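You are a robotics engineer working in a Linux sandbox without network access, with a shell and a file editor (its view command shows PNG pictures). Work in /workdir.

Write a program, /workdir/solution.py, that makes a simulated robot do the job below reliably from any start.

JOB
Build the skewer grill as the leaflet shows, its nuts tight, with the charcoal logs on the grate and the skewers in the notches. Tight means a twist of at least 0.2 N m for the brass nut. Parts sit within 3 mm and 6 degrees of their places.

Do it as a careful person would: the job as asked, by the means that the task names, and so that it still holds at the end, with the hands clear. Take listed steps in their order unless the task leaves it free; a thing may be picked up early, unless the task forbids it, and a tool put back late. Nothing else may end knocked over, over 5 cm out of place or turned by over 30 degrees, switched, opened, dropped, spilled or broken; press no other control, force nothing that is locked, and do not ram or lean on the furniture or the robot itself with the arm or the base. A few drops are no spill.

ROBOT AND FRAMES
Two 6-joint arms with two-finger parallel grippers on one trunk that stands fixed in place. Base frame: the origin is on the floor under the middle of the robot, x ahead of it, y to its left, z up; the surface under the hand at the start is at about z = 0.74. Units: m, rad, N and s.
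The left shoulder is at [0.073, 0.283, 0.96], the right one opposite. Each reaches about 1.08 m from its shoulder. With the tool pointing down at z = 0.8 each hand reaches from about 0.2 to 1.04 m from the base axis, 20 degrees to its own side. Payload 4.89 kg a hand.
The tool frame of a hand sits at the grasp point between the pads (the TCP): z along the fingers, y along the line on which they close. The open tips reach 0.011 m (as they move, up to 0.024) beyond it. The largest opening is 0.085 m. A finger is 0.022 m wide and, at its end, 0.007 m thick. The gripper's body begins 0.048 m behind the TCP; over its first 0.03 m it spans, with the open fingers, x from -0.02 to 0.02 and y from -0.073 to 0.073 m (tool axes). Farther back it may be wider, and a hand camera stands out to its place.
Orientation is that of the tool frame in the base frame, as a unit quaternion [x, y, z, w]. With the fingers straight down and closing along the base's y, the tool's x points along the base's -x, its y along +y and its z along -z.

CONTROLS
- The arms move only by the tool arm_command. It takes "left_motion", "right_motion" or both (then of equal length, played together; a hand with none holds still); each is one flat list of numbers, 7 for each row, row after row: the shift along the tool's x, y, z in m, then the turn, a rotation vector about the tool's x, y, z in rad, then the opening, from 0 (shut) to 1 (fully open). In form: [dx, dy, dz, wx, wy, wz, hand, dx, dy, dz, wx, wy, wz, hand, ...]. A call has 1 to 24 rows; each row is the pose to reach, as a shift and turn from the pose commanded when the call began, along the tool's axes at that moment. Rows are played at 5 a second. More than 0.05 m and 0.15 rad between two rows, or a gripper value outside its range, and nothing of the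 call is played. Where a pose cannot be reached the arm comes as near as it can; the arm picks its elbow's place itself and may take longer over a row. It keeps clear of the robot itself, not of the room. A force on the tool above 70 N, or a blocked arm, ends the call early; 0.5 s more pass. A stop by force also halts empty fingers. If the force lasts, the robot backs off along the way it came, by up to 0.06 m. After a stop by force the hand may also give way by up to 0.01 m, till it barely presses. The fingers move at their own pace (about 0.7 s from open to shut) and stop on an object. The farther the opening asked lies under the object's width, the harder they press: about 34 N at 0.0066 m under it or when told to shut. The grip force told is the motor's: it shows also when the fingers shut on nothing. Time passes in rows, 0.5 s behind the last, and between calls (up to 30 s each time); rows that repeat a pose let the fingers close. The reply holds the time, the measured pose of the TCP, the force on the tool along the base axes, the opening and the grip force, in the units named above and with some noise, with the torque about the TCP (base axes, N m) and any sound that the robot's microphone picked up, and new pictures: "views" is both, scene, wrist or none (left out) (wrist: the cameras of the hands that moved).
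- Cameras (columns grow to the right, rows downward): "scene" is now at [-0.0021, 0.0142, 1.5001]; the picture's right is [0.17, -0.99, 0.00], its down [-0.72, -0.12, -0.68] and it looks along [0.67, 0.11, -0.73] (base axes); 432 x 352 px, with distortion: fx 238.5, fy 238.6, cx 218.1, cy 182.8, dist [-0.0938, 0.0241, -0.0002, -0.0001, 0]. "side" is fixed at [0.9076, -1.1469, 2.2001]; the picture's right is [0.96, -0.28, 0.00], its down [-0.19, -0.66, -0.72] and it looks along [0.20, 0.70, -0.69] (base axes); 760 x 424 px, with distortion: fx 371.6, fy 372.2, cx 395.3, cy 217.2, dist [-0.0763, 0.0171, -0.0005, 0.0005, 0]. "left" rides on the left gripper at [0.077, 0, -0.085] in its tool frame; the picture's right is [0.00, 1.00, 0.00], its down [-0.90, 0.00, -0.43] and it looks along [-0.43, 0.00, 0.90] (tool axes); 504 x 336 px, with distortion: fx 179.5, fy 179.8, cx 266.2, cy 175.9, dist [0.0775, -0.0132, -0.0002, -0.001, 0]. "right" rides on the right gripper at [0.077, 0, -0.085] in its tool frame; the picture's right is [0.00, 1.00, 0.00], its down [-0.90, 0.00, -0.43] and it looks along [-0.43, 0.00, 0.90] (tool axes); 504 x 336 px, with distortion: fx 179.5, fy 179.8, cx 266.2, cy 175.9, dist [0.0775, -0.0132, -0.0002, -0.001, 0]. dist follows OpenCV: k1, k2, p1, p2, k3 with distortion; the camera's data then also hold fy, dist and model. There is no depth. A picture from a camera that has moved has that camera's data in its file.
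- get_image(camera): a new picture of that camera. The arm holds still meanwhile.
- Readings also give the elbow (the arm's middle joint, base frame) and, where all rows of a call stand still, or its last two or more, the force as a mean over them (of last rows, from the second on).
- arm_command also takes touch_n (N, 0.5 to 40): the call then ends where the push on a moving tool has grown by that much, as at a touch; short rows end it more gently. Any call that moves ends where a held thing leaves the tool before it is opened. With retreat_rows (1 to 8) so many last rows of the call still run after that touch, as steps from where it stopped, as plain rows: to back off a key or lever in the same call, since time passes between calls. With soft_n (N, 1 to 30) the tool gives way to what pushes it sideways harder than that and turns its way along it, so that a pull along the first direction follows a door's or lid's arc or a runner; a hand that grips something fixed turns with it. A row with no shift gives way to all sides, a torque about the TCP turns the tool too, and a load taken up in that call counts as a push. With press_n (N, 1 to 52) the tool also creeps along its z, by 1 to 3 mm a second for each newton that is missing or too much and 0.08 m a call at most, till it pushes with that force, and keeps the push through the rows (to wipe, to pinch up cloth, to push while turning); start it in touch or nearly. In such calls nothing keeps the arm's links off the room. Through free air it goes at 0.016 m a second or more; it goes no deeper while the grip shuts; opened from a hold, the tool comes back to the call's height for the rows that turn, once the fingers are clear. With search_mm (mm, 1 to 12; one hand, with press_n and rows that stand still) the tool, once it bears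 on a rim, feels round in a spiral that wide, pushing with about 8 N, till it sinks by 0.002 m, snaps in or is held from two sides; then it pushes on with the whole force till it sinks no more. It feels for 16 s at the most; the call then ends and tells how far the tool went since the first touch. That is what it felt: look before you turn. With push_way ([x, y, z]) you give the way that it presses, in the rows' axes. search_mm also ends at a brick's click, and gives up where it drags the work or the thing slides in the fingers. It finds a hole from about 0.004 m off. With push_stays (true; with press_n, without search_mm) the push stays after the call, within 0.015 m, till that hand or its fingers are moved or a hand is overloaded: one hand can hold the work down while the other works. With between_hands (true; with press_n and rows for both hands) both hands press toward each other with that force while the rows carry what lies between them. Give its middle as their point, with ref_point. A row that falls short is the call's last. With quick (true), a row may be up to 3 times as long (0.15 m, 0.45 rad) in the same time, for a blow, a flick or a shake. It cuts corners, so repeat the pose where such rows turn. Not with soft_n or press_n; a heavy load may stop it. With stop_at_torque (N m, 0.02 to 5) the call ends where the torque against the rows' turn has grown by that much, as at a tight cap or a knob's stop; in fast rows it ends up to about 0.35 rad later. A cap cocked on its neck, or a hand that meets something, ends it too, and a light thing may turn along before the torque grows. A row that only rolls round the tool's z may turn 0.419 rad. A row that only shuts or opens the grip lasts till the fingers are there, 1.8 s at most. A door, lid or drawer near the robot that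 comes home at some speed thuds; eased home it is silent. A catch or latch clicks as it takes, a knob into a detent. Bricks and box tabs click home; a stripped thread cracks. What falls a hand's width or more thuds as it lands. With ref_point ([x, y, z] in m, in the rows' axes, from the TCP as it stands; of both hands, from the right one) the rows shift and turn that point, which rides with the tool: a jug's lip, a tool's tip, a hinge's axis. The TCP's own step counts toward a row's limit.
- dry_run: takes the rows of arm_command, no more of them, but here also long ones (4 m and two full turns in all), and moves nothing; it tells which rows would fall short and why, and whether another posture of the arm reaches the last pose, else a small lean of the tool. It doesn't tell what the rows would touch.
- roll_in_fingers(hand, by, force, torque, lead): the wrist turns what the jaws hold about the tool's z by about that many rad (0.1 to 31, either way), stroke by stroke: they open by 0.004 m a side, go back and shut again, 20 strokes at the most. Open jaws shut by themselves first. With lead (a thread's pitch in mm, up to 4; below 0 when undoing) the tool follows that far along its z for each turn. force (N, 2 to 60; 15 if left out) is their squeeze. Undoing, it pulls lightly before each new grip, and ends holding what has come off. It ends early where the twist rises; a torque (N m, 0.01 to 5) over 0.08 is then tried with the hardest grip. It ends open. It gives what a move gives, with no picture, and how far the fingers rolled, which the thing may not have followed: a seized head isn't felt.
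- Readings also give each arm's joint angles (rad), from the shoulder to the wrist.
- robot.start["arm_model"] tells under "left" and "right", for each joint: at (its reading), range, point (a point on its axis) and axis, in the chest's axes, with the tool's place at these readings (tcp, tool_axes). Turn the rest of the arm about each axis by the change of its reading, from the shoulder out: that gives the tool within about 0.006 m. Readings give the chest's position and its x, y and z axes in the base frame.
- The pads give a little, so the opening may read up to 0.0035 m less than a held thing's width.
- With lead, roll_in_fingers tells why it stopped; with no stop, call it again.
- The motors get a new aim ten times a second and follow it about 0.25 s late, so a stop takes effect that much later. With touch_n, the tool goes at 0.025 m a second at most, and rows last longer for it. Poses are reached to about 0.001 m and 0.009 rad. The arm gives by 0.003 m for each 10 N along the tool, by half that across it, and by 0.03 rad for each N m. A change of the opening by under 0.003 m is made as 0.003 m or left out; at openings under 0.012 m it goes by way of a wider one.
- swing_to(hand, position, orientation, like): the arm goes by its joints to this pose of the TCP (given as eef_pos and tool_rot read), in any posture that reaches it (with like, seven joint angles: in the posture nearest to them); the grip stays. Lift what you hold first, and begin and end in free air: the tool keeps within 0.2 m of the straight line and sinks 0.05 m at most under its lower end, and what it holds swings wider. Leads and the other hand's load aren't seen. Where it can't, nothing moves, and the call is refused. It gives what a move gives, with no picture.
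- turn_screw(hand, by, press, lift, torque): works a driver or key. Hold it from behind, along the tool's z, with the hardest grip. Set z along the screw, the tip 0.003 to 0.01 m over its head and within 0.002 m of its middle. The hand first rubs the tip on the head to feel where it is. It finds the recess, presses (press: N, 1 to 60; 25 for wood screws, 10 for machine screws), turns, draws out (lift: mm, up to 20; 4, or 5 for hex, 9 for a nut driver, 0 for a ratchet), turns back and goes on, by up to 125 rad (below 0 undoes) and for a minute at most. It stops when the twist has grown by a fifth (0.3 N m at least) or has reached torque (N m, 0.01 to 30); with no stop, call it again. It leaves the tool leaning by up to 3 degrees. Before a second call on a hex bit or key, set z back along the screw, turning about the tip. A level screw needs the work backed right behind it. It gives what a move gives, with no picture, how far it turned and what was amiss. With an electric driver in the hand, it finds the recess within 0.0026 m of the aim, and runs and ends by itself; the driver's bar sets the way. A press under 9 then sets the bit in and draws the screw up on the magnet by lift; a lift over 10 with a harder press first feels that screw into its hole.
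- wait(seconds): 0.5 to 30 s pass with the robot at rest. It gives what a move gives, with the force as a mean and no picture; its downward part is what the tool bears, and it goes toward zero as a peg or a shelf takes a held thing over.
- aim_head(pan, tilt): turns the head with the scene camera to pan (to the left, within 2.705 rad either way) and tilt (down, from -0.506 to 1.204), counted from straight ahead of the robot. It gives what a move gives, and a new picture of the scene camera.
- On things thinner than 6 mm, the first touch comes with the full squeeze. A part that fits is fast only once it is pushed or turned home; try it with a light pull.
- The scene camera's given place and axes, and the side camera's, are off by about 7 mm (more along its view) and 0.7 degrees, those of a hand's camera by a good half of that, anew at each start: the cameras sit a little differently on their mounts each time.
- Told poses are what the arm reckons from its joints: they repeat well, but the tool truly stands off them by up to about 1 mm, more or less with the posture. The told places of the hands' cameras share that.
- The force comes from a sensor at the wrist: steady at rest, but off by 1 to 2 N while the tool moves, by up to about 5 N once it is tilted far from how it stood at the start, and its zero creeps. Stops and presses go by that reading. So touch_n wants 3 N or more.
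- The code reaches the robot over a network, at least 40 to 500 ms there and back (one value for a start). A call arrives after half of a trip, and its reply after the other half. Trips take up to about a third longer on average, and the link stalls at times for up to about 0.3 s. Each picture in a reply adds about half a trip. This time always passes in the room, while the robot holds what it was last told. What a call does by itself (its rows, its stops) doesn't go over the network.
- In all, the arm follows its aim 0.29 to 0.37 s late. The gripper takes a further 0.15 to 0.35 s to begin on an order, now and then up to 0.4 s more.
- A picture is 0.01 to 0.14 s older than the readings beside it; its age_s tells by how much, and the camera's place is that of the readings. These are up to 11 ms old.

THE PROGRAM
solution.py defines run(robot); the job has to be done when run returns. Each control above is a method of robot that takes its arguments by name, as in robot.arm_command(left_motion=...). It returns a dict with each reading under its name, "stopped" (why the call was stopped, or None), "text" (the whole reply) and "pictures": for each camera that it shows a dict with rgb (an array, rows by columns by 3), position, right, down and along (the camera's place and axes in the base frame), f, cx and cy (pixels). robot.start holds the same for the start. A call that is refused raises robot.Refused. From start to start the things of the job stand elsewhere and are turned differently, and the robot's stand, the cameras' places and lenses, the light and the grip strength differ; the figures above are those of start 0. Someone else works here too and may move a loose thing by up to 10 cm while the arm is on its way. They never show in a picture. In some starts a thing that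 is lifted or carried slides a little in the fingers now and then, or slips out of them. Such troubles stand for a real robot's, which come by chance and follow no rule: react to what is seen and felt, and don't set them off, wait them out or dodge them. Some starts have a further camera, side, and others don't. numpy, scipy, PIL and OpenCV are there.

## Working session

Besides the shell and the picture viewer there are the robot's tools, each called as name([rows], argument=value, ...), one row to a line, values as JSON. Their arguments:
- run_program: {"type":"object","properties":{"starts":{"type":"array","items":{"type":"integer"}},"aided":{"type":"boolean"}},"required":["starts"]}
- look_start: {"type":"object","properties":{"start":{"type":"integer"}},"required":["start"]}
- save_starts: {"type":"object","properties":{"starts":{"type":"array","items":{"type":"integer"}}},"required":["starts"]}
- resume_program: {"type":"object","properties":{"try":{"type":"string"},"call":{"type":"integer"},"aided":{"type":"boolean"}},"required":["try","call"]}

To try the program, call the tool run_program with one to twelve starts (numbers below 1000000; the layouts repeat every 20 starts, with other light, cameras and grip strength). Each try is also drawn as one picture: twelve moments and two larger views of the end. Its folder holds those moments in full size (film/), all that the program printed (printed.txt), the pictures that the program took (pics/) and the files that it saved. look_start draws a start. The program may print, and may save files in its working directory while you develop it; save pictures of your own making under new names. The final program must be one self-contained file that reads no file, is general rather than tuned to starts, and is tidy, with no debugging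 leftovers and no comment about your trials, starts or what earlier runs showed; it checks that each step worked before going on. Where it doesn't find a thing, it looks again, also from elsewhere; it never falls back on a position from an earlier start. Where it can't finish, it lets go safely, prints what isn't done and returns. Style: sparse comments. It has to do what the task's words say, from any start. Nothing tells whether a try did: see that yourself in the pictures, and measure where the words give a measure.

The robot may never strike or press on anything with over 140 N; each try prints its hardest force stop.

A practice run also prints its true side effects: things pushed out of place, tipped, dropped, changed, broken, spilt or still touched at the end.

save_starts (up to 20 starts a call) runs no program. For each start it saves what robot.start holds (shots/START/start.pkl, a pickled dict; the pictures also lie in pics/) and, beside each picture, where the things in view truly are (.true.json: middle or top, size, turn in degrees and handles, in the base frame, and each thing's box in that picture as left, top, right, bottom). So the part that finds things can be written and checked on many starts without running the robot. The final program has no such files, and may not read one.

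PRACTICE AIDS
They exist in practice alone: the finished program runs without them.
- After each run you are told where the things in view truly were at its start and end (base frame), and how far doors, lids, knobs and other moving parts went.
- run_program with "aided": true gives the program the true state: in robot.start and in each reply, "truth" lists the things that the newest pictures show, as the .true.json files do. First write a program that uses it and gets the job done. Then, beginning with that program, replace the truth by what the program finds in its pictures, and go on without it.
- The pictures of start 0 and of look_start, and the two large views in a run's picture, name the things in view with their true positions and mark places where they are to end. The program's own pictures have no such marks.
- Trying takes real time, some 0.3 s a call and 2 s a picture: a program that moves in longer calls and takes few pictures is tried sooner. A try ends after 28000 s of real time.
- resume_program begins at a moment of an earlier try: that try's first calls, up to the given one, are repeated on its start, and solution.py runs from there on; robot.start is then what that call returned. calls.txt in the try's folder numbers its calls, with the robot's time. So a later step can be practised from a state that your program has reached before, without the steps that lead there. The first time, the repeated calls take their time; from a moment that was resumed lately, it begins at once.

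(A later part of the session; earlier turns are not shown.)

run_program(starts=[240,242,243,244,245,246,248,251,252,253,254,258])

```text
start 240: the program ran to its end; ended at 1533 s after 356 calls; force stops 0; side effects: none; picture: runs/027_start240/film.png
truly, at the start (base frame, m): skewer grill frame middle [0.811, 0.079, 0.793], turned 90.0 degrees; long firebrick middle [0.542, 0.346, 0.77], turned 80.0 degrees; long firebrick middle [0.602, 0.462, 0.77], turned 91.0 degrees; long firebrick middle [0.664, 0.363, 0.77], turned 67.0 degrees; long firebrick middle [0.828, 0.353, 0.77], turned -136.0 degrees; short firebrick middle [0.543, 0.581, 0.77], turned 92.0 degrees; short firebrick middle [0.786, 0.584, 0.77], turned 78.0 degrees; fire grate middle [0.689, -0.155, 0.749], turned -3.0 degrees; charcoal log middle [0.696, 0.473, 0.754], turned 90.0 degrees; charcoal log middle [0.753, 0.471, 0.754], turned -32.0 degrees; charcoal log middle [0.934, 0.337, 0.754], turned -35.0 degrees; notched rail middle [0.516, 0.091, 0.751], turned -88.0 degrees; notched rail middle [0.565, 0.084, 0.751], turned -89.0 degrees; chicken skewer middle [0.734, -0.244, 0.759], turned -93.0 degrees; chicken skewer middle [0.731, -0.295, 0.759], turned -92.0 degrees; chicken skewer middle [0.728, -0.346, 0.759], turned -95.0 degrees
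truly, at the end (base frame, m): skewer grill frame middle [0.81, 0.079, 0.793], turned 90.0 degrees; long firebrick middle [0.752, 0.141, 0.799], turned 90.0 degrees; long firebrick middle [0.869, 0.141, 0.799], turned 90.0 degrees; long firebrick middle [0.751, 0.015, 0.799], turned 90.0 degrees; long firebrick middle [0.869, 0.014, 0.799], turned -90.0 degrees; short firebrick middle [0.81, -0.056, 0.799], turned 0.0 degrees; short firebrick middle [0.811, 0.214, 0.799], turned 0.0 degrees; fire grate middle [0.81, 0.078, 0.778], turned -90.0 degrees; charcoal log middle [0.81, 0.078, 0.801], turned -74.0 degrees; charcoal log middle [0.81, 0.15, 0.801], turned -90.0 degrees; charcoal log middle [0.81, 0.008, 0.801], turned 88.0 degrees; notched rail middle [0.869, 0.078, 0.84], turned -90.0 degrees; notched rail middle [0.753, 0.078, 0.84], turned -90.0 degrees; chicken skewer middle [0.811, 0.101, 0.842], turned -90.0 degrees; chicken skewer middle [0.811, 0.056, 0.842], turned -90.0 degrees; chicken skewer middle [0.811, 0.146, 0.842], turned -90.0 degrees
The grill is built.

start 242: the program ran to its end; ended at 1558 s after 364 calls; force stops 0; side effects: none; picture: runs/027_start242/film.png
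truly, at the start (base frame, m): skewer grill frame middle [0.71, -0.06, 0.793], turned -90.0 degrees; long firebrick middle [0.475, 0.393, 0.77], turned 109.0 degrees; long firebrick middle [0.874, 0.126, 0.77], turned -41.0 degrees; long firebrick middle [0.649, 0.204, 0.77], turned -116.0 degrees; long firebrick middle [0.741, 0.165, 0.77], turned 95.0 degrees; short firebrick middle [0.56, 0.211, 0.77], turned 103.0 degrees; short firebrick middle [0.641, 0.417, 0.77], turned 48.0 degrees; fire grate middle [0.642, -0.277, 0.749], turned -4.0 degrees; charcoal log middle [0.637, 0.309, 0.754], turned 87.0 degrees; charcoal log middle [0.797, 0.232, 0.754], turned -53.0 degrees; charcoal log middle [0.845, 0.346, 0.754], turned -22.0 degrees; notched rail middle [0.47, -0.096, 0.751], turned -88.0 degrees; notched rail middle [0.535, -0.066, 0.751], turned -90.0 degrees; chicken skewer middle [0.698, -0.409, 0.759], turned -114.0 degrees; chicken skewer middle [0.677, -0.455, 0.759], turned -112.0 degrees; chicken skewer middle [0.657, -0.502, 0.759], turned -116.0 degrees
truly, at the end (base frame, m): skewer grill frame middle [0.71, -0.06, 0.793], turned -90.0 degrees; long firebrick middle [0.768, 0.003, 0.799], turned 90.0 degrees; long firebrick middle [0.652, -0.123, 0.799], turned -90.0 degrees; long firebrick middle [0.768, -0.123, 0.799], turned -90.0 degrees; long firebrick middle [0.652, 0.004, 0.799], turned 90.0 degrees; short firebrick middle [0.711, -0.195, 0.799], turned 0.0 degrees; short firebrick middle [0.71, 0.076, 0.799], turned 0.0 degrees; fire grate middle [0.71, -0.06, 0.778], turned 90.0 degrees; charcoal log middle [0.71, 0.01, 0.801], turned -92.0 degrees; charcoal log middle [0.71, -0.13, 0.801], turned 92.0 degrees; charcoal log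 middle [0.71, -0.06, 0.801], turned -104.0 degrees; notched rail middle [0.768, -0.06, 0.84], turned -90.0 degrees; notched rail middle [0.652, -0.061, 0.84], turned -90.0 degrees; chicken skewer middle [0.71, -0.082, 0.842], turned -90.0 degrees; chicken skewer middle [0.711, -0.129, 0.842], turned -90.0 degrees; chicken skewer middle [0.71, 0.008, 0.842], turned -90.0 degrees
The grill is built.

start 243: the program ran to its end; ended at 1756 s after 369 calls; force stops 0; side effects: none; picture: runs/027_start243/film.png
truly, at the start (base frame, m): skewer grill frame middle [0.653, -0.021, 0.793], turned -84.0 degrees; long firebrick middle [0.469, 0.319, 0.77], turned 65.0 degrees; long firebrick middle [0.563, 0.208, 0.77], turned -30.0 degrees; long firebrick middle [0.91, 0.281, 0.77], turned 103.0 degrees; long firebrick middle [0.797, 0.227, 0.77], turned 11.0 degrees; short firebrick middle [0.627, 0.304, 0.77], turned 3.0 degrees; short firebrick middle [0.605, 0.464, 0.77], turned -108.0 degrees; fire grate middle [0.582, -0.224, 0.749], turned 2.0 degrees; charcoal log middle [0.545, 0.409, 0.754], turned 82.0 degrees; charcoal log middle [0.663, 0.364, 0.754], turned -47.0 degrees; charcoal log middle [0.786, 0.316, 0.754], turned -81.0 degrees; notched rail middle [0.407, -0.003, 0.751], turned 85.0 degrees; notched rail middle [0.463, 0.089, 0.751], turned -90.0 degrees; chicken skewer middle [0.649, -0.332, 0.759], turned -77.0 degrees; chicken skewer middle [0.661, -0.382, 0.759], turned -75.0 degrees; chicken skewer middle [0.672, -0.431, 0.759], turned -78.0 degrees
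truly, at the end (base frame, m): skewer grill frame middle [0.653, -0.021, 0.793], turned -84.0 degrees; long firebrick middle [0.705, 0.048, 0.799], turned 96.0 degrees; long firebrick middle [0.601, -0.09, 0.799], turned -85.0 degrees; long firebrick middle [0.589, 0.037, 0.799], turned 96.0 degrees; long firebrick middle [0.717, -0.078, 0.799], turned -85.0 degrees; short firebrick middle [0.639, 0.113, 0.799], turned 6.0 degrees; short firebrick middle [0.666, -0.155, 0.799], turned -174.0 degrees; fire grate middle [0.653, -0.022, 0.778], turned 96.0 degrees; charcoal log middle [0.659, -0.091, 0.801], turned 93.0 degrees; charcoal log middle [0.653, -0.021, 0.801], turned -82.0 degrees; charcoal log middle [0.646, 0.049, 0.801], turned -84.0 degrees; notched rail middle [0.596, -0.028, 0.84], turned 96.0 degrees; notched rail middle [0.711, -0.015, 0.84], turned -85.0 degrees; chicken skewer middle [0.652, 0.001, 0.842], turned -85.0 degrees; chicken skewer middle [0.66, -0.089, 0.842], turned -84.0 degrees; chicken skewer middle [0.657, -0.045, 0.842], turned -84.0 degrees
The grill is built.

start 244: the program ran to its end; ended at 1847 s after 403 calls; force stops 0; side effects: none; picture: runs/027_start244/film.png
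truly, at the start (base frame, m): skewer grill frame middle [0.668, -0.064, 0.793], turned -87.0 degrees; long firebrick middle [0.546, 0.191, 0.77], turned 172.0 degrees; long firebrick middle [0.537, 0.126, 0.77], turned -175.0 degrees; long firebrick middle [0.861, 0.188, 0.77], turned -96.0 degrees; long firebrick middle [0.899, 0.384, 0.77], turned -54.0 degrees; short firebrick middle [0.512, 0.28, 0.77], turned 140.0 degrees; short firebrick middle [0.427, 0.201, 0.77], turned -90.0 degrees; fire grate middle [0.572, -0.276, 0.749], turned 3.0 degrees; charcoal log middle [0.598, 0.347, 0.754], turned 97.0 degrees; charcoal log middle [0.662, 0.322, 0.754], turned -46.0 degrees; charcoal log middle [0.771, 0.343, 0.754], turned -55.0 degrees; notched rail middle [0.42, -0.014, 0.751], turned -86.0 degrees; notched rail middle [0.496, -0.06, 0.751], turned -97.0 degrees; chicken skewer middle [0.519, -0.397, 0.759], turned -71.0 degrees; chicken skewer middle [0.536, -0.445, 0.759], turned -69.0 degrees; chicken skewer middle [0.553, -0.493, 0.759], turned -72.0 degrees
truly, at the end (base frame, m): skewer grill frame middle [0.668, -0.064, 0.793], turned -87.0 degrees; long firebrick middle [0.613, -0.13, 0.799], turned 93.0 degrees; long firebrick middle [0.729, -0.125, 0.799], turned 93.0 degrees; long firebrick middle [0.723, 0.002, 0.799], turned -87.0 degrees; long firebrick middle [0.606, -0.003, 0.799], turned -87.0 degrees; short firebrick middle [0.662, 0.071, 0.799], turned -177.0 degrees; short firebrick middle [0.675, -0.198, 0.799], turned -178.0 degrees; fire grate middle [0.668, -0.064, 0.778], turned 93.0 degrees; charcoal log middle [0.672, -0.135, 0.801], turned 96.0 degrees; charcoal log middle [0.664, 0.007, 0.801], turned -91.0 degrees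; charcoal log middle [0.669, -0.063, 0.801], turned -107.0 degrees; notched rail middle [0.61, -0.066, 0.84], turned -87.0 degrees; notched rail middle [0.726, -0.062, 0.84], turned -87.0 degrees; chicken skewer middle [0.667, -0.04, 0.842], turned -87.0 degrees; chicken skewer middle [0.666, 0.005, 0.842], turned -87.0 degrees; chicken skewer middle [0.672, -0.132, 0.842], turned -87.0 degrees
The grill is built.

start 245: the program ran to its end; ended at 1541 s after 348 calls; force stops 0; side effects: none; picture: runs/027_start245/film.png
truly, at the start (base frame, m): skewer grill frame middle [0.71, 0.09, 0.793], turned -90.0 degrees; long firebrick middle [0.557, 0.411, 0.77], turned -110.0 degrees; long firebrick middle [0.598, 0.19, 0.77], turned 111.0 degrees; long firebrick middle [0.662, 0.35, 0.77], turned 83.0 degrees; long firebrick middle [0.803, 0.364, 0.77], turned -126.0 degrees; short firebrick middle [0.481, 0.507, 0.77], turned 60.0 degrees; short firebrick middle [0.453, 0.235, 0.77], turned 101.0 degrees; fire grate middle [0.622, -0.125, 0.749], turned -5.0 degrees; charcoal log middle [0.645, 0.471, 0.754], turned 84.0 degrees; charcoal log middle [0.711, 0.507, 0.754], turned -57.0 degrees; charcoal log middle [0.804, 0.487, 0.754], turned -62.0 degrees; notched rail middle [0.5, 0.085, 0.751], turned -91.0 degrees; notched rail middle [0.539, 0.09, 0.751], turned -90.0 degrees; chicken skewer middle [0.622, -0.249, 0.759], turned -71.0 degrees; chicken skewer middle [0.638, -0.297, 0.759], turned -69.0 degrees; chicken skewer middle [0.655, -0.345, 0.759], turned -73.0 degrees
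truly, at the end (base frame, m): skewer grill frame middle [0.71, 0.09, 0.793], turned -90.0 degrees; long firebrick middle [0.652, 0.153, 0.799], turned -91.0 degrees; long firebrick middle [0.652, 0.026, 0.799], turned 90.0 degrees; long firebrick middle [0.768, 0.027, 0.799], turned 89.0 degrees; long firebrick middle [0.767, 0.153, 0.799], turned -90.0 degrees; short firebrick middle [0.709, -0.046, 0.799], turned 0.0 degrees; short firebrick middle [0.71, 0.225, 0.799], turned -180.0 degrees; fire grate middle [0.71, 0.089, 0.778], turned -90.0 degrees; charcoal log middle [0.71, 0.09, 0.801], turned -36.0 degrees; charcoal log middle [0.709, 0.019, 0.801], turned 87.0 degrees; charcoal log middle [0.711, 0.161, 0.801], turned -88.0 degrees; notched rail middle [0.768, 0.09, 0.84], turned -90.0 degrees; notched rail middle [0.652, 0.091, 0.84], turned -90.0 degrees; chicken skewer middle [0.711, 0.159, 0.842], turned -90.0 degrees; chicken skewer middle [0.71, 0.113, 0.842], turned -90.0 degrees; chicken skewer middle [0.71, 0.021, 0.842], turned -90.0 degrees
The grill is built.

start 246: the program ran to its end; ended at 1543 s after 351 calls; force stops 0; side effects: none; picture: runs/027_start246/film.png
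truly, at the start (base frame, m): skewer grill frame middle [0.751, 0.123, 0.793], turned 91.0 degrees; long firebrick middle [0.498, 0.461, 0.77], turned -62.0 degrees; long firebrick middle [0.583, 0.503, 0.77], turned -96.0 degrees; long firebrick middle [0.765, 0.583, 0.77], turned -159.0 degrees; long firebrick middle [0.638, 0.319, 0.77], turned -85.0 degrees; short firebrick middle [0.557, 0.624, 0.77], turned -49.0 degrees; short firebrick middle [0.826, 0.36, 0.77], turned -20.0 degrees; fire grate middle [0.644, -0.124, 0.749], turned 1.0 degrees; charcoal log middle [0.638, 0.467, 0.754], turned 101.0 degrees; charcoal log middle [0.718, 0.386, 0.754], turned -43.0 degrees; charcoal log middle [0.785, 0.461, 0.754], turned -47.0 degrees; notched rail middle [0.487, 0.111, 0.751], turned -94.0 degrees; notched rail middle [0.539, 0.09, 0.751], turned -90.0 degrees; chicken skewer middle [0.675, -0.229, 0.759], turned -109.0 degrees; chicken skewer middle [0.659, -0.277, 0.759], turned -107.0 degrees; chicken skewer middle [0.643, -0.326, 0.759], turned -110.0 degrees
truly, at the end (base frame, m): skewer grill frame middle [0.751, 0.123, 0.793], turned 91.0 degrees; long firebrick middle [0.811, 0.061, 0.799], turned -89.0 degrees; long firebrick middle [0.691, 0.185, 0.799], turned -89.0 degrees; long firebrick middle [0.694, 0.059, 0.799], turned 91.0 degrees; long firebrick middle [0.807, 0.189, 0.799], turned -89.0 degrees; short firebrick middle [0.753, -0.012, 0.799], turned -179.0 degrees; short firebrick middle [0.747, 0.258, 0.799], turned 2.0 degrees; fire grate middle [0.751, 0.123, 0.778], turned 91.0 degrees; charcoal log middle [0.749, 0.193, 0.801], turned -90.0 degrees; charcoal log middle [0.751, 0.123, 0.801], turned -102.0 degrees; charcoal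 log middle [0.753, 0.052, 0.801], turned 93.0 degrees; notched rail middle [0.808, 0.125, 0.84], turned -89.0 degrees; notched rail middle [0.693, 0.122, 0.84], turned -89.0 degrees; chicken skewer middle [0.749, 0.192, 0.842], turned -89.0 degrees; chicken skewer middle [0.751, 0.146, 0.842], turned -89.0 degrees; chicken skewer middle [0.751, 0.1, 0.842], turned -88.0 degrees
The grill is built.

start 248: the program ran to its end; ended at 1638 s after 333 calls; force stops 0; side effects: none; picture: runs/027_start248/film.png
truly, at the start (base frame, m): skewer grill frame middle [0.671, 0.151, 0.793], turned 169.0 degrees; long firebrick middle [0.423, 0.395, 0.77], turned 85.0 degrees; long firebrick middle [0.531, 0.351, 0.77], turned 106.0 degrees; long firebrick middle [0.595, 0.343, 0.77], turned -87.0 degrees; long firebrick middle [0.718, 0.328, 0.77], turned -27.0 degrees; short firebrick middle [0.512, 0.484, 0.77], turned 139.0 degrees; short firebrick middle [0.796, 0.437, 0.77], turned -121.0 degrees; fire grate middle [0.58, -0.12, 0.749], turned 0.0 degrees; charcoal log middle [0.59, 0.459, 0.754], turned 80.0 degrees; charcoal log middle [0.657, 0.506, 0.754], turned -31.0 degrees; charcoal log middle [0.705, 0.423, 0.754], turned -62.0 degrees; notched rail middle [0.434, 0.073, 0.751], turned -96.0 degrees; notched rail middle [0.489, 0.09, 0.751], turned -90.0 degrees; chicken skewer middle [0.608, -0.247, 0.759], turned -124.0 degrees; chicken skewer middle [0.579, -0.29, 0.759], turned -122.0 degrees; chicken skewer middle [0.551, -0.332, 0.759], turned -125.0 degrees
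truly, at the end (base frame, m): skewer grill frame middle [0.671, 0.151, 0.793], turned 169.0 degrees; long firebrick middle [0.598, 0.107, 0.799], turned -12.0 degrees; long firebrick middle [0.744, 0.196, 0.799], turned 169.0 degrees; long firebrick middle [0.722, 0.082, 0.799], turned 169.0 degrees; long firebrick middle [0.62, 0.22, 0.799], turned -11.0 degrees; short firebrick middle [0.538, 0.177, 0.799], turned 79.0 degrees; short firebrick middle [0.803, 0.125, 0.799], turned -102.0 degrees; fire grate middle [0.671, 0.151, 0.778], turned -11.0 degrees; charcoal log middle [0.602, 0.165, 0.801], turned -19.0 degrees; charcoal log middle [0.739, 0.138, 0.801], turned 179.0 degrees; charcoal log middle [0.67, 0.152, 0.801], turned -43.0 degrees; notched rail middle [0.683, 0.208, 0.84], turned -11.0 degrees; notched rail middle [0.66, 0.095, 0.84], turned -11.0 degrees; chicken skewer middle [0.739, 0.139, 0.842], turned -11.0 degrees; chicken skewer middle [0.649, 0.156, 0.842], turned -11.0 degrees; chicken skewer middle [0.694, 0.147, 0.842], turned -12.0 degrees
The grill is built.

start 251: the program ran to its end; ended at 1469 s after 345 calls; force stops 0; side effects: none; picture: runs/027_start251/film.png
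truly, at the start (base frame, m): skewer grill frame middle [0.729, -0.007, 0.793], turned -95.0 degrees; long firebrick middle [0.544, 0.232, 0.77], turned -96.0 degrees; long firebrick middle [0.513, 0.377, 0.77], turned 102.0 degrees; long firebrick middle [0.646, 0.178, 0.77], turned 7.0 degrees; long firebrick middle [0.756, 0.247, 0.77], turned -33.0 degrees; short firebrick middle [1.007, 0.274, 0.77], turned 166.0 degrees; short firebrick middle [0.581, 0.418, 0.77], turned -120.0 degrees; fire grate middle [0.787, -0.214, 0.749], turned -2.0 degrees; charcoal log middle [0.685, 0.366, 0.754], turned 126.0 degrees; charcoal log middle [0.863, 0.289, 0.754], turned -31.0 degrees; charcoal log middle [0.82, 0.388, 0.754], turned -50.0 degrees; notched rail middle [0.547, -0.035, 0.751], turned -89.0 degrees; notched rail middle [0.609, -0.011, 0.751], turned -90.0 degrees; chicken skewer middle [0.753, -0.332, 0.759], turned -86.0 degrees; chicken skewer middle [0.757, -0.383, 0.759], turned -84.0 degrees; chicken skewer middle [0.761, -0.434, 0.759], turned -87.0 degrees
truly, at the end (base frame, m): skewer grill frame middle [0.729, -0.007, 0.793], turned -95.0 degrees; long firebrick middle [0.782, -0.075, 0.799], turned -95.0 degrees; long firebrick middle [0.792, 0.051, 0.799], turned 85.0 degrees; long firebrick middle [0.676, 0.061, 0.799], turned 85.0 degrees; long firebrick middle [0.666, -0.066, 0.799], turned -95.0 degrees; short firebrick middle [0.717, -0.143, 0.799], turned 175.0 degrees; short firebrick middle [0.74, 0.127, 0.799], turned 175.0 degrees; fire grate middle [0.729, -0.007, 0.778], turned 85.0 degrees; charcoal log middle [0.721, -0.077, 0.801], turned 68.0 degrees; charcoal log middle [0.729, -0.007, 0.801], turned 8.0 degrees;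 charcoal log middle [0.735, 0.063, 0.801], turned -84.0 degrees; notched rail middle [0.671, -0.003, 0.84], turned -95.0 degrees; notched rail middle [0.787, -0.012, 0.84], turned -95.0 degrees; chicken skewer middle [0.728, -0.03, 0.842], turned -95.0 degrees; chicken skewer middle [0.735, 0.061, 0.842], turned -95.0 degrees; chicken skewer middle [0.731, 0.015, 0.842], turned -95.0 degrees
The grill is built.

start 252: the program ran to its end; ended at 1608 s after 355 calls; force stops 0; side effects: none; picture: runs/027_start252/film.png
truly, at the start (base frame, m): skewer grill frame middle [0.623, 0.09, 0.793], turned -101.0 degrees; long firebrick middle [0.6, 0.351, 0.77], turned 150.0 degrees; long firebrick middle [0.695, 0.348, 0.77], turned -75.0 degrees; long firebrick middle [0.83, 0.387, 0.77], turned -32.0 degrees; long firebrick middle [0.777, 0.548, 0.77], turned 23.0 degrees; short firebrick middle [0.505, 0.465, 0.77], turned -168.0 degrees; short firebrick middle [0.465, 0.55, 0.77], turned 122.0 degrees; fire grate middle [0.596, -0.12, 0.749], turned 0.0 degrees; charcoal log middle [0.59, 0.471, 0.754], turned 79.0 degrees; charcoal log middle [0.657, 0.502, 0.754], turned -41.0 degrees; charcoal log middle [0.714, 0.456, 0.754], turned -49.0 degrees; notched rail middle [0.445, 0.094, 0.751], turned -89.0 degrees; notched rail middle [0.492, 0.104, 0.751], turned -90.0 degrees; chicken skewer middle [0.611, -0.195, 0.759], turned -89.0 degrees; chicken skewer middle [0.612, -0.246, 0.759], turned -87.0 degrees; chicken skewer middle [0.614, -0.297, 0.759], turned -90.0 degrees
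truly, at the end (base frame, m): skewer grill frame middle [0.623, 0.09, 0.793], turned -101.0 degrees; long firebrick middle [0.666, 0.017, 0.799], turned 79.0 degrees; long firebrick middle [0.577, 0.164, 0.799], turned -101.0 degrees; long firebrick middle [0.553, 0.039, 0.799], turned -101.0 degrees; long firebrick middle [0.692, 0.141, 0.799], turned -102.0 degrees; short firebrick middle [0.649, 0.223, 0.799], turned 169.0 degrees; short firebrick middle [0.596, -0.043, 0.799], turned -11.0 degrees; fire grate middle [0.622, 0.09, 0.778], turned 79.0 degrees; charcoal log middle [0.636, 0.159, 0.801], turned -106.0 degrees; charcoal log middle [0.623, 0.09, 0.801], turned 121.0 degrees; charcoal log middle [0.609, 0.021, 0.801], turned 84.0 degrees; notched rail middle [0.566, 0.101, 0.84], turned -101.0 degrees; notched rail middle [0.68, 0.08, 0.84], turned -101.0 degrees; chicken skewer middle [0.637, 0.158, 0.842], turned -101.0 degrees; chicken skewer middle [0.627, 0.113, 0.842], turned -101.0 degrees; chicken skewer middle [0.61, 0.022, 0.842], turned -101.0 degrees
The grill is built.

start 253: the program ran to its end; ended at 1706 s after 383 calls; force stops 0; side effects: none; picture: runs/027_start253/film.png
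truly, at the start (base frame, m): skewer grill frame middle [0.844, 0.085, 0.793], turned 94.0 degrees; long firebrick middle [0.656, 0.524, 0.77], turned -96.0 degrees; long firebrick middle [0.789, 0.552, 0.77], turned -162.0 degrees; long firebrick middle [0.594, 0.522, 0.77], turned -97.0 degrees; long firebrick middle [0.961, 0.395, 0.77], turned -135.0 degrees; short firebrick middle [0.817, 0.351, 0.77], turned 97.0 degrees; short firebrick middle [0.633, 0.383, 0.77], turned -17.0 degrees; fire grate middle [0.748, -0.135, 0.749], turned -2.0 degrees; charcoal log middle [0.742, 0.425, 0.754], turned 97.0 degrees; charcoal log middle [0.794, 0.443, 0.754], turned -48.0 degrees; charcoal log middle [0.901, 0.494, 0.754], turned -75.0 degrees; notched rail middle [0.576, 0.039, 0.751], turned 94.0 degrees; notched rail middle [0.652, 0.07, 0.751], turned -92.0 degrees; chicken skewer middle [0.717, -0.25, 0.759], turned -94.0 degrees; chicken skewer middle [0.714, -0.301, 0.759], turned -92.0 degrees; chicken skewer middle [0.711, -0.352, 0.759], turned -95.0 degrees
truly, at the end (base frame, m): skewer grill frame middle [0.804, 0.082, 0.793], turned 94.0 degrees; long firebrick middle [0.858, 0.15, 0.799], turned -86.0 degrees; long firebrick middle [0.75, 0.015, 0.799], turned 94.0 degrees; long firebrick middle [0.742, 0.141, 0.799], turned -86.0 degrees; long firebrick middle [0.866, 0.022, 0.799], turned 93.0 degrees; short firebrick middle [0.812, -0.052, 0.799], turned 4.0 degrees; short firebrick middle [0.795, 0.217, 0.799], turned 4.0 degrees; fire grate middle [0.805, 0.082, 0.778], turned -86.0 degrees; charcoal log middle [0.808, 0.012, 0.801], turned 80.0 degrees; charcoal log middle [0.805, 0.082, 0.801], turned 3.0 degrees; charcoal log middle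 [0.799, 0.152, 0.801], turned -74.0 degrees; notched rail middle [0.746, 0.079, 0.84], turned 94.0 degrees; notched rail middle [0.861, 0.086, 0.84], turned -86.0 degrees; chicken skewer middle [0.806, 0.058, 0.842], turned -87.0 degrees; chicken skewer middle [0.799, 0.152, 0.842], turned -86.0 degrees; chicken skewer middle [0.809, 0.012, 0.842], turned -87.0 degrees
The grill is built.

start 254: the program ran to its end; ended at 1387 s after 307 calls; force stops 0; side effects: none; picture: runs/027_start254/film.png
truly, at the start (base frame, m): skewer grill frame middle [0.81, 0.09, 0.793], turned -90.0 degrees; long firebrick middle [0.621, 0.341, 0.77], turned -67.0 degrees; long firebrick middle [0.773, 0.583, 0.77], turned -140.0 degrees; long firebrick middle [0.962, 0.445, 0.77], turned 63.0 degrees; long firebrick middle [0.819, 0.336, 0.77], turned 117.0 degrees; short firebrick middle [0.649, 0.529, 0.77], turned -41.0 degrees; short firebrick middle [0.733, 0.303, 0.77], turned -81.0 degrees; fire grate middle [0.804, -0.123, 0.749], turned 2.0 degrees; charcoal log middle [0.73, 0.432, 0.754], turned 75.0 degrees; charcoal log middle [0.787, 0.472, 0.754], turned -45.0 degrees; charcoal log middle [0.849, 0.482, 0.754], turned -88.0 degrees; notched rail middle [0.58, 0.055, 0.751], turned -88.0 degrees; notched rail middle [0.63, 0.09, 0.751], turned -91.0 degrees; chicken skewer middle [0.808, -0.2, 0.759], turned -88.0 degrees; chicken skewer middle [0.81, -0.251, 0.759], turned -87.0 degrees; chicken skewer middle [0.811, -0.302, 0.759], turned -90.0 degrees
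truly, at the end (base frame, m): skewer grill frame middle [0.775, 0.085, 0.793], turned -104.0 degrees; long firebrick middle [0.817, 0.01, 0.799], turned -104.0 degrees; long firebrick middle [0.734, 0.161, 0.799], turned -104.0 degrees; long firebrick middle [0.847, 0.133, 0.799], turned 77.0 degrees; long firebrick middle [0.704, 0.038, 0.799], turned 76.0 degrees; short firebrick middle [0.807, 0.216, 0.799], turned -14.0 degrees; short firebrick middle [0.742, -0.046, 0.799], turned 166.0 degrees; fire grate middle [0.775, 0.086, 0.778], turned 77.0 degrees; charcoal log middle [0.775, 0.085, 0.801], turned 39.0 degrees; charcoal log middle [0.791, 0.154, 0.801], turned -90.0 degrees; charcoal log middle [0.759, 0.017, 0.801], turned 66.0 degrees; notched rail middle [0.832, 0.072, 0.84], turned -104.0 degrees; notched rail middle [0.719, 0.099, 0.84], turned -103.0 degrees; chicken skewer middle [0.808, -0.2, 0.759], turned -88.0 degrees; chicken skewer middle [0.81, -0.251, 0.759], turned -87.0 degrees; chicken skewer middle [0.811, -0.302, 0.759], turned -90.0 degrees
Stopped: a nut lies where no hand can take it.
Not in place: 2 x nut, 4 x skewer.

start 258: the program ran to its end; ended at 1514 s after 350 calls; force stops 0; side effects: none; picture: runs/027_start258/film.png
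truly, at the start (base frame, m): skewer grill frame middle [0.692, 0.031, 0.793], turned -95.0 degrees; long firebrick middle [0.456, 0.387, 0.77], turned -90.0 degrees; long firebrick middle [0.529, 0.272, 0.77], turned 105.0 degrees; long firebrick middle [0.642, 0.301, 0.77], turned -98.0 degrees; long firebrick middle [0.732, 0.327, 0.77], turned 25.0 degrees; short firebrick middle [0.705, 0.571, 0.77], turned 30.0 degrees; short firebrick middle [0.517, 0.422, 0.77], turned 99.0 degrees; fire grate middle [0.625, -0.181, 0.749], turned -5.0 degrees; charcoal log middle [0.627, 0.433, 0.754], turned 114.0 degrees; charcoal log middle [0.692, 0.409, 0.754], turned -42.0 degrees; charcoal log middle [0.848, 0.445, 0.754], turned -55.0 degrees; notched rail middle [0.478, 0.023, 0.751], turned -83.0 degrees; notched rail middle [0.562, 0.029, 0.751], turned -94.0 degrees; chicken skewer middle [0.782, -0.324, 0.759], turned -125.0 degrees; chicken skewer middle [0.752, -0.366, 0.759], turned -124.0 degrees; chicken skewer middle [0.723, -0.407, 0.759], turned -127.0 degrees
truly, at the end (base frame, m): skewer grill frame middle [0.692, 0.031, 0.793], turned -95.0 degrees; long firebrick middle [0.755, 0.088, 0.799], turned -95.0 degrees; long firebrick middle [0.744, -0.038, 0.799], turned 85.0 degrees; long firebrick middle [0.641, 0.098, 0.799], turned -95.0 degrees; long firebrick middle [0.63, -0.027, 0.799], turned -95.0 degrees; short firebrick middle [0.704, 0.165, 0.799], turned -5.0 degrees; short firebrick middle [0.68, -0.103, 0.799], turned -5.0 degrees; fire grate middle [0.692, 0.03, 0.778], turned 85.0 degrees; charcoal log middle [0.686, -0.039, 0.801], turned 85.0 degrees; charcoal log middle [0.692, 0.031, 0.801], turned -100.0 degrees; charcoal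 log middle [0.699, 0.102, 0.801], turned -95.0 degrees; notched rail middle [0.635, 0.036, 0.84], turned -95.0 degrees; notched rail middle [0.75, 0.025, 0.84], turned -95.0 degrees; chicken skewer middle [0.699, 0.1, 0.842], turned -95.0 degrees; chicken skewer middle [0.694, 0.054, 0.842], turned -95.0 degrees; chicken skewer middle [0.69, 0.007, 0.842], turned -95.0 degrees
The grill is built.
```

```bash
cd /workdir && grep -n "TROUBLE\|UNPLACED\|shift\|REFUSED\|slide\|pull" runs/027_start254/notes.txt; tail -60 runs/027_start254/notes.txt
```

```text
24:28 TROUBLE the grate is not where it was [768.5 -125.9 794.5]
42:40 TROUBLE the grate does not sit in the fingers as it should [715.6 -99.9 794.3]
65:60 TROUBLE the frame is not where it was [810.6 55.5 886.4]
309:296 slide nut [695.8 69.0 747.1] up [-0.0 -0.0 100.0] by [-24.9 65.4 0.0 0.0 0.0 0.0] left at [7.7 20.8 39.5] tool [64.4 -0.0 -76.5] [-71.5 35.5 -60.2]
249   part [0.0 -0.1 -0.0 0.0 -0.0 -0.7] 0.954
250   shut 4 [0.7 0.6 1.5] [-0.3 -0.1 0.1 2.8 0.0 -6.4]
250   gripped [0.1 -0.0 0.0 -0.0 -0.1 -5.1]
251   held [0.0 0.0 0.0 -0.0 -0.1 0.4] 0.936 F [0.4 0.0 -2.2] open 4
252   held [0.0 0.0 0.0 -0.0 -0.1 0.7] 0.928 F [0.2 0.7 -1.9] open 4
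252   frame [-0.0 -0.2 -0.0 -0.0 -0.0 -0.6] 0.751
253   held [0.0 -0.0 0.0 -0.0 -0.1 -0.2] 0.912 F [0.5 0.5 -2.3] open 4
253   frame [0.0 0.2 -0.1 0.0 0.0 -1.5] 0.705
257   off [-0.8 0.0 20.1 -5.7 -1.0 7.7] (0, 0, 0)
258   in row 6 (left hand): TOUCH [0.4 0.6 0.6 5.5 0.3 -0.7] [0.1 -0.4 -0.8]
263   frame [0.2 0.7 0.5 -0.0 -0.0 1.7] 0.803
263     stays nut [0.2 0.7 -0.0 -0.0 0.0 0.0] 1
263     stays nut [-0.0 0.5 0.0 0.0 -0.0 0.0] 0.926
263   sits log (0, 0) [-0.3 0.2 -0.0 -0.1 0.1 3.2] 0.91
263   sits log (-70.5, 0) [0.6 -0.3 -0.0 0.0 0.2 -1.9] 0.931
263   sits log (70.5, 0) [-0.2 -0.0 -0.0 -0.0 -0.2 1.2] 0.941
263   sits rail (0, 58.0) [0.3 0.4 0.1 -0.6 -0.3 3.3] 0.859
263   sits rail (0, -58.0) [0.6 -0.4 -0.2 -0.6 -0.2 -2.4] 0.944
263 choose nut [588.1 -173.7] (-135.2, 58.0) 0.0252 left lean 0 gcost 0 open 55 roll 0
264   part [-0.9 0.1 0.0 -0.0 -0.0 -0.0] 0.917
265   part [0.4 -0.4 0.0 -0.0 -0.0 0.0] 0.917
267   part [-0.2 -0.3 0.0 -0.0 0.0 0.0] 0.938
268   shut 24.9 [0.8 0.1 1.7] [-0.3 -0.3 -0.3 -0.5 -1.9 -0.1]
268   gripped [-0.0 -0.3 0.0 -0.0 -0.0 0.0]
269   held [-0.0 -0.0 0.0 -0.0 -0.0 0.0] 0.893 F [0.8 0.2 -0.1] open 24.9
270   held [0.0 -0.0 0.0 -0.0 -0.0 0.0] 0.929 F [0.2 0.5 1.0] open 24.9
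270   frame [0.1 -0.7 0.1 0.0 0.0 -0.2] 0.879
271   held [-0.0 -0.0 0.0 -0.0 0.0 0.0] 0.929 F [0.7 -0.1 0.6] open 24.9
271   frame [0.2 0.1 0.1 0.0 -0.0 -1.6] 0.91
272   off [-0.1 -0.2 15.4 -4.3 1.3 -0.0] (0, 0, 0)
273   in row 5 (left hand): TOUCH [0.1 -0.6 5.2 -4.6 3.3 -0.0] [1.5 -0.6 0.3]
274   screw None 18.5 864 [0.5 0.2 0.1] 37.6
275   screw None 34.2 862 [0.5 0.7 0.6] 37.2
276   screw the twist at the wrist rose to the torque asked for 42.4 859 [1.1 0.4 1.0] 36.3
278 choose nut [904.4 281.2] (135.2, 58.0) 0.258 left lean 0 gcost 0 open 55 roll 0
279   part [0.4 0.7 0.0 -0.0 -0.0 0.0] 0.917
280   part [0.6 -0.3 0.0 -0.0 -0.0 -0.0] 0.854
282   part [-0.1 -0.3 0.0 -0.0 -0.0 0.0] 0.979
283   shut 24.9 [0.4 0.8 1.6] [-0.8 0.1 -0.7 -0.3 2.0 1.9]
283   gripped [0.3 0.3 0.0 -0.0 -0.0 -0.1]
284   held [0.0 0.0 -0.0 -0.0 -0.0 0.0] 0.893 F [0.8 0.1 0.7] open 24.9
285   held [-0.0 -0.0 -0.0 -0.0 0.0 0.0] 0.857 F [1.3 0.2 0.8] open 24.9
285   frame [-0.6 0.1 -0.2 -0.0 -0.0 0.7] 0.85
286   held [-0.0 -0.0 -0.0 -0.0 -0.0 0.0] 0.893 F [1.2 0.8 0.9] open 24.9
286   frame [0.2 -0.1 -0.1 -0.0 0.0 -0.1] 0.834
290   off [0.2 0.4 14.3 5.5 3.3 0.0] (0, 0, 0)
291   in row 5 (left hand): TOUCH [0.6 0.1 6.1 -3.8 -2.1 -0.0] [0.7 0.2 2.4]
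292   screw None 18.7 866 [0.7 0.4 1.4] 38.1
293   screw None 34.4 862 [0.7 0.5 1.1] 38.1
294   screw the twist at the wrist rose to the torque asked for 46.3 859 [-0.5 0.5 1.3] 37.2
296 slide nut [695.8 69.0 747.1] up [-0.0 -0.0 100.0] by [-24.9 65.4 0.0 0.0 0.0 0.0] left at [7.7 20.8 39.5] tool [64.4 -0.0 -76.5] [-71.5 35.5 -60.2]
298   part [0.7 -2.0 -0.0 0.0 -0.0 -0.0] 0.938
300   touch True [0.6 -0.2 0.7 3.9 1.6 4.0] [-0.3 -2.8 1.1]
301   dragged None [4.0 7.5 13.4 13.3 -1.3 -3.4] [5.8 -2.5 10.8]
306   frame [0.0 0.2 0.2 0.0 0.0 -0.3] 0.894
306     hunt nut [693.8 68.9 752.5] up [-86.6 -50.0 -0.0] yaw 77 1.66 0.809 0.685
306     hunt nut [693.7 68.3 752.5] up [-86.6 -50.0 0.0] yaw 66.9 1.65 0.81 0.668
306     hunt nut [693.3 67.7 752.5] up [-86.6 -50.0 0.0] yaw 57.1 1.63 0.79 0.675
306     stays nut [0.8 -0.1 -0.0 0.0 -0.0 -0.0] 0.917
306     stays nut [1.3 -2.3 0.0 -230.2 -132.9 0.0] 0.79
```

View /workdir/runs/027_start254/film.png

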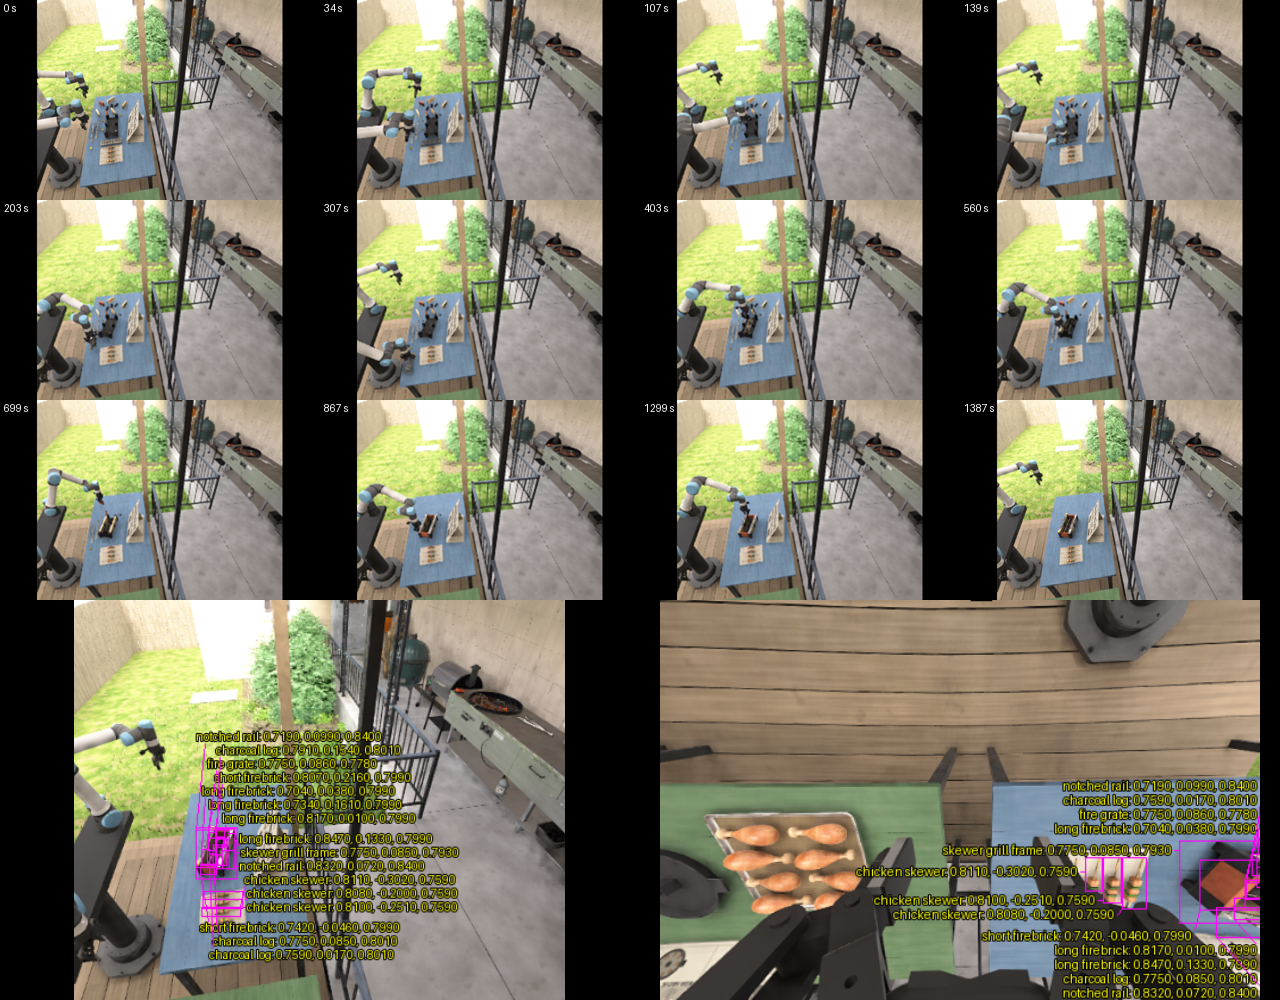

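```bash
cd /workdir && sed -n 298,452p src/50_job.py
```

```text
            if score is not None and score < 0.68:
                other = fit_from(way * far, ROUGH)
                if (other[0] or 0) > score + 0.1:
                    score, found = other
        note('  frame', untwist(inv(began) @ found) * 1000, score)  #DBG
        there = score is None or score > 0.4
        put_at(found if there else began)
        return there

    def sight_frame(self, arm):
        if not self.frame_stays([arm.view]):
            raise Trouble('the frame is not where it was')

    def sight_loose(self, arm, part, close=False):
        """Only a close picture tells which side of a nut is up."""
        began = part.T  #DBG
        score = settle(part, [arm.view], self.scene(), level_leeway(part))
        note('  part', untwist(inv(began) @ part.T) * 1000, score)  #DBG
        if close and part.kind == 'nut' and score is not None:
            turned = Thing('nut', part.T @ turn_about(part.shape.middle, np.pi * X))
            if (settle(turned, [arm.view], self.scene(part), level_leeway(turned)) or 0) > max(score + 0.1, 0.6):
                part.T = turned.T
                raise Trouble('the nut lies the other way up')
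        if score is not None and score < 0.45:
            self.loose.remove(part)
            raise Trouble(f'the {part.kind} is not where it was')

    def sight_held(self, arm, knocked=False):
        """A lifted part may slide down in the fingers, or swing about them if it is held off its middle or has met something."""
        part, began = arm.held, arm.held.T
        pads = inv(began) @ pad_axes(arm.T)
        lever = apply(inv(pads), part.shape.middle)[0]
        best = settle(part, [arm.view], self.scene(), leeway(0.1, 0.2, 0.1, 5e-4, 1e-3, 0.004, pads), FINE[2:]), part.T
        ways = (1, -1) if knocked else [np.sign(lever)] if abs(lever) > 0.02 else []
        nudges = [pose((0, 0, -drop)) for drop in (0.002, 0.007, 0.012) if not knocked]
        nudges += [pose(pitch=swing * way) for swing in (0.05, 0.15, 0.3, 0.5, 0.8) for way in ways]
        sliding = leeway(0.1 + 30 * abs(lever), 0.2, 5, 5e-4, 0.003 + max(abs(lever), 0.05 * knocked), 0.004, pads)
        for nudge in nudges:
            if best[0] is not None and best[0] < (0.45 if part.kind == 'skewer' else 0.85):
                part.T = began @ pads @ nudge @ inv(pads)
                score = settle(part, [arm.view], self.scene(), sliding, ROUGH) or 0
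                if score > max(best[0] + 0.12, 0.5) and (knocked or part.middle[2] < apply(began, part.shape.middle)[2]):
                    best = score, part.T
        score, part.T = best
        note('  held', untwist(inv(began) @ part.T) * 1000, score, 'F', arm.force, 'open', arm.opening * 1000)  #DBG
        lost = score is not None and score < 0.35
        part.T = began if lost else part.T
        arm.hold = inv(arm.T) @ part.T
        if lost or angle_between(part.T[:3, 2], began[:3, 2]) > 0.08:
            raise Trouble(f'the {part.kind} does not sit in the fingers as it should')

    def search(self, spot):
        """Looks at a spot, then at the frame, then everywhere, till no part is missing. What turns up far off is looked at again."""
        for look in (lambda: self.look_round(spot), lambda: self.look_round(self.frame.T[:2, 3]), self.look_everywhere):
            known, (views, area) = self.scene(), look()
            self.take_stock(views, area)
            for part in [t for t in self.loose if t not in known]:
                if part in self.loose and (area is WORKTOP or np.linalg.norm(part.middle[:2] - np.reshape(area, (2, 2)).mean(1)) > 0.1):
                    self.loose.remove(part)
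                    self.take_stock(*self.look_round(part.middle[:2]))
            if not any(self.missing(kind) > 0 for kind in PLACES):
                return

    # -------- choosing what to do

    def ways_to_take(self, part, grasps):
        """The takes that the arms can make of a part, the cheapest first."""
        others, takes = self.scene(part), []
        for grasp in grasps:
            if len(takes) > 24 and grasp.cost > min(take.cost for take in takes) + 3 or len(takes) > 150:
                break
            way = pad_axes(part.T @ grasp.T)[:3, 2]
            for roll in (0, 0.05, -0.05, 0.1, -0.1, 0.15, -0.15)[:7 if part.upright and not self.on_frame(part) else 1]:
                approach = pose(roll=roll) @ grasp.T
                tool = part.T @ approach
                efforts = {arm: arm.effort(tool, 0.045) + 0.3 * (arm is not self.active) for arm in self.arms}
                openings = [min(STROKE, grasp.width + spare) for spare in (0.03, 0.02, 0.012, 0.007) if spare > 2.5 * abs(roll) * part.shape.high[2]]
                if min(efforts.values()) >= NO_WAY or -tool[2, 2] < np.cos(MOST_LEAN) or not openings or hand_gap(tool, grasp.width, others) < 0.0005:
                    continue
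                gap, opening = max((min(hand_gap(tool, opening, others), (opening - grasp.width) / 2, 0.01), opening) for opening in openings)
                if gap > 0.001 and all(hand_gap(pose(back * way) @ tool, opening, self.scene()) > 0.0005 for back in (0.0, 0.02, 0.05)):
                    for arm in [arm for arm in self.arms if efforts[arm] < NO_WAY]:
                        eye = apply(raised(tool, 0.03), arm.camera.mount[:3, 3])
                        cost = grasp.cost + efforts[arm] + 20 * abs(roll) + 4 * (1 - gap / 0.01) ** 2
                        cost += 2 * hidden_from(eye, apply(part.T, part.shape.inner[:30]), others).mean()
                        cost += 3 * sum(np.allclose(T, tool, atol=0.03) for T in self.failures)
                        takes.append(Take(cost, arm, grasp, opening, approach))
                    break
        return sorted(takes, key=lambda take: take.cost)

    def upright_takes(self, part):
        return self.ways_to_take(part, upright_grasps(part.kind)) if part.upright or part.kind == 'skewer' else []

    def best_way(self, part, takes, place):
        """The cheapest (cost, take, seat) that brings a part to a place."""
        best, fit_ = (NO_WAY, None, None), FITS[part.kind]
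        if clearance(part.shape, self.frame.T @ seat_of(place), [t for t in self.loose if t is not part]) < 0.001:
            return best
        for take, seat in itertools.product(takes, self.seats(part, place)):
            arm, grasp = take.arm, take.grasp
            if take.cost < best[0]:
                tool = self.frame.T @ seat @ grasp.T
                roll = arm.posture(tool)[2]
                cost = take.cost + arm.effort(tool, fit_.entry + 0.005)
                cost += 0.1 * abs(roll) + 0.1 * abs(roll - arm.posture(part.T @ grasp.T)[2])
                if cost < best[0] and hand_gap(raised(tool, fit_.stop), grasp.width + 0.008, self.scene(part)) > 0.001:
                    best = (cost, take, seat)
        return best

    def resting_place(self, arm, part, grasp, width, keep_clear=()):
        """The cheapest (cost, pose) in which to set a part down on the open table, where both arms reach it."""
        best, others = (NO_WAY, None), self.scene(part) + list(keep_clear)
        level = landing(part.kind, grasp, width)[1]
        if level is None:
            level = inv(pose(part.middle)) @ part.T
            level = raised(level, -part.shape.lowest(level))
        cells = np.stack(np.mgrid[0.3:1.0:0.005, -0.7:0.7:0.005], -1)
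        free = within(self.table, cells, 0.01)
        for thing in others:
            free &= ~within(thing.footprint(), cells, -0.03 * (thing.kind == 'leaflet'))
        room = cv2.distanceTransform(np.pad(free[1:-1, 1:-1], 1).astype(np.uint8), cv2.DIST_L2, 3) * 0.005
        outline = apply(level, box(np.linspace(part.shape.low[0], part.shape.high[0], 9), *zip(part.shape.low[1:], part.shape.high[1:])))
        spots, options = cells[::6, ::6].reshape(-1, 2), []
        for yaw in np.arange(12) * np.pi / 6:
            index = ((spots[:, None] + apply(pose(yaw=yaw), outline)[:, :2] - cells[0, 0]) / 0.005).round().astype(int)
            least = room[tuple(np.clip(index, 0, np.array(room.shape) - 1).T)].min(0)
            cost = 4 * (1 - np.minimum(least / 0.08, 1)) ** 2 + 3 * np.linalg.norm(spots - (0.55, 0), axis=1)
            options += [(cost[i], *spots[i], yaw) for i in np.flatnonzero(least > 0.012)]
        for cost, x, y, yaw in sorted(options)[:500]:
            goal = pose((x, y, TABLE), yaw) @ level
            tool = goal @ grasp
            cost += arm.effort(tool, 0.1) + 3 * sum(np.allclose(T, tool, atol=0.05) for T in self.failures)
            if cost < best[0] and clearance(part.shape, goal, others) > 0.012 and clearance(gripper(width + 0.01), tool, others) > 0.008:
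                best = cost, goal
        return best

    def fetch(self, kind):
        """Brings one part of a kind to its place, or to where it can be taken better. What lies astray comes first."""
        strays = [t for t in self.loose if self.on_frame(t) or t.kind == kind and (not t.upright or t.bottom > TABLE + 0.012)]
        first = max(strays, key=lambda t: t.middle[2] + 0.015 * (t.kind != kind), default=None)
        if first and first.kind != kind:
            return self.make_way(first)
        parts, places = [t for t in self.loose if t.kind == kind], self.open_places(kind)
        takes = {part: self.upright_takes(part) for part in parts}
        ways = {(part, place): self.best_way(part, takes[part], place) for part in parts for place in places}
        pairs = min((list(zip(parts, order)) for order in itertools.permutations(places)), key=lambda ps: sum(ways[p][0] for p in ps))
        part, place = min(pairs, key=lambda pair: (pair[0] is not first, ways[pair][0]))
        cost, take, seat = ways[part, place]
        if take is None:
            near = [place for place in places if (abs(self.misfit(part, place)) < (0.025, 0.025, 0.004, 0.1, 0.1, 0.5)).all()]
            return self.slide(part, [self.nearest_seat(part, place) for place in near]) or self.make_way(part)
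        note('choose', kind, part.T[:2, 3] * 1000, place[:2], cost, take.arm.side, 'lean', round(np.degrees(angle_between(-take.grasp.T[:3, 2], Z))), 'gcost', take.grasp.cost, 'open', take.opening * 1000, 'roll', untwist(take.approach @ inv(take.grasp.T))[3])  #DBG
        self.take(part, take)
        self.put(take.arm, place, seat)
```

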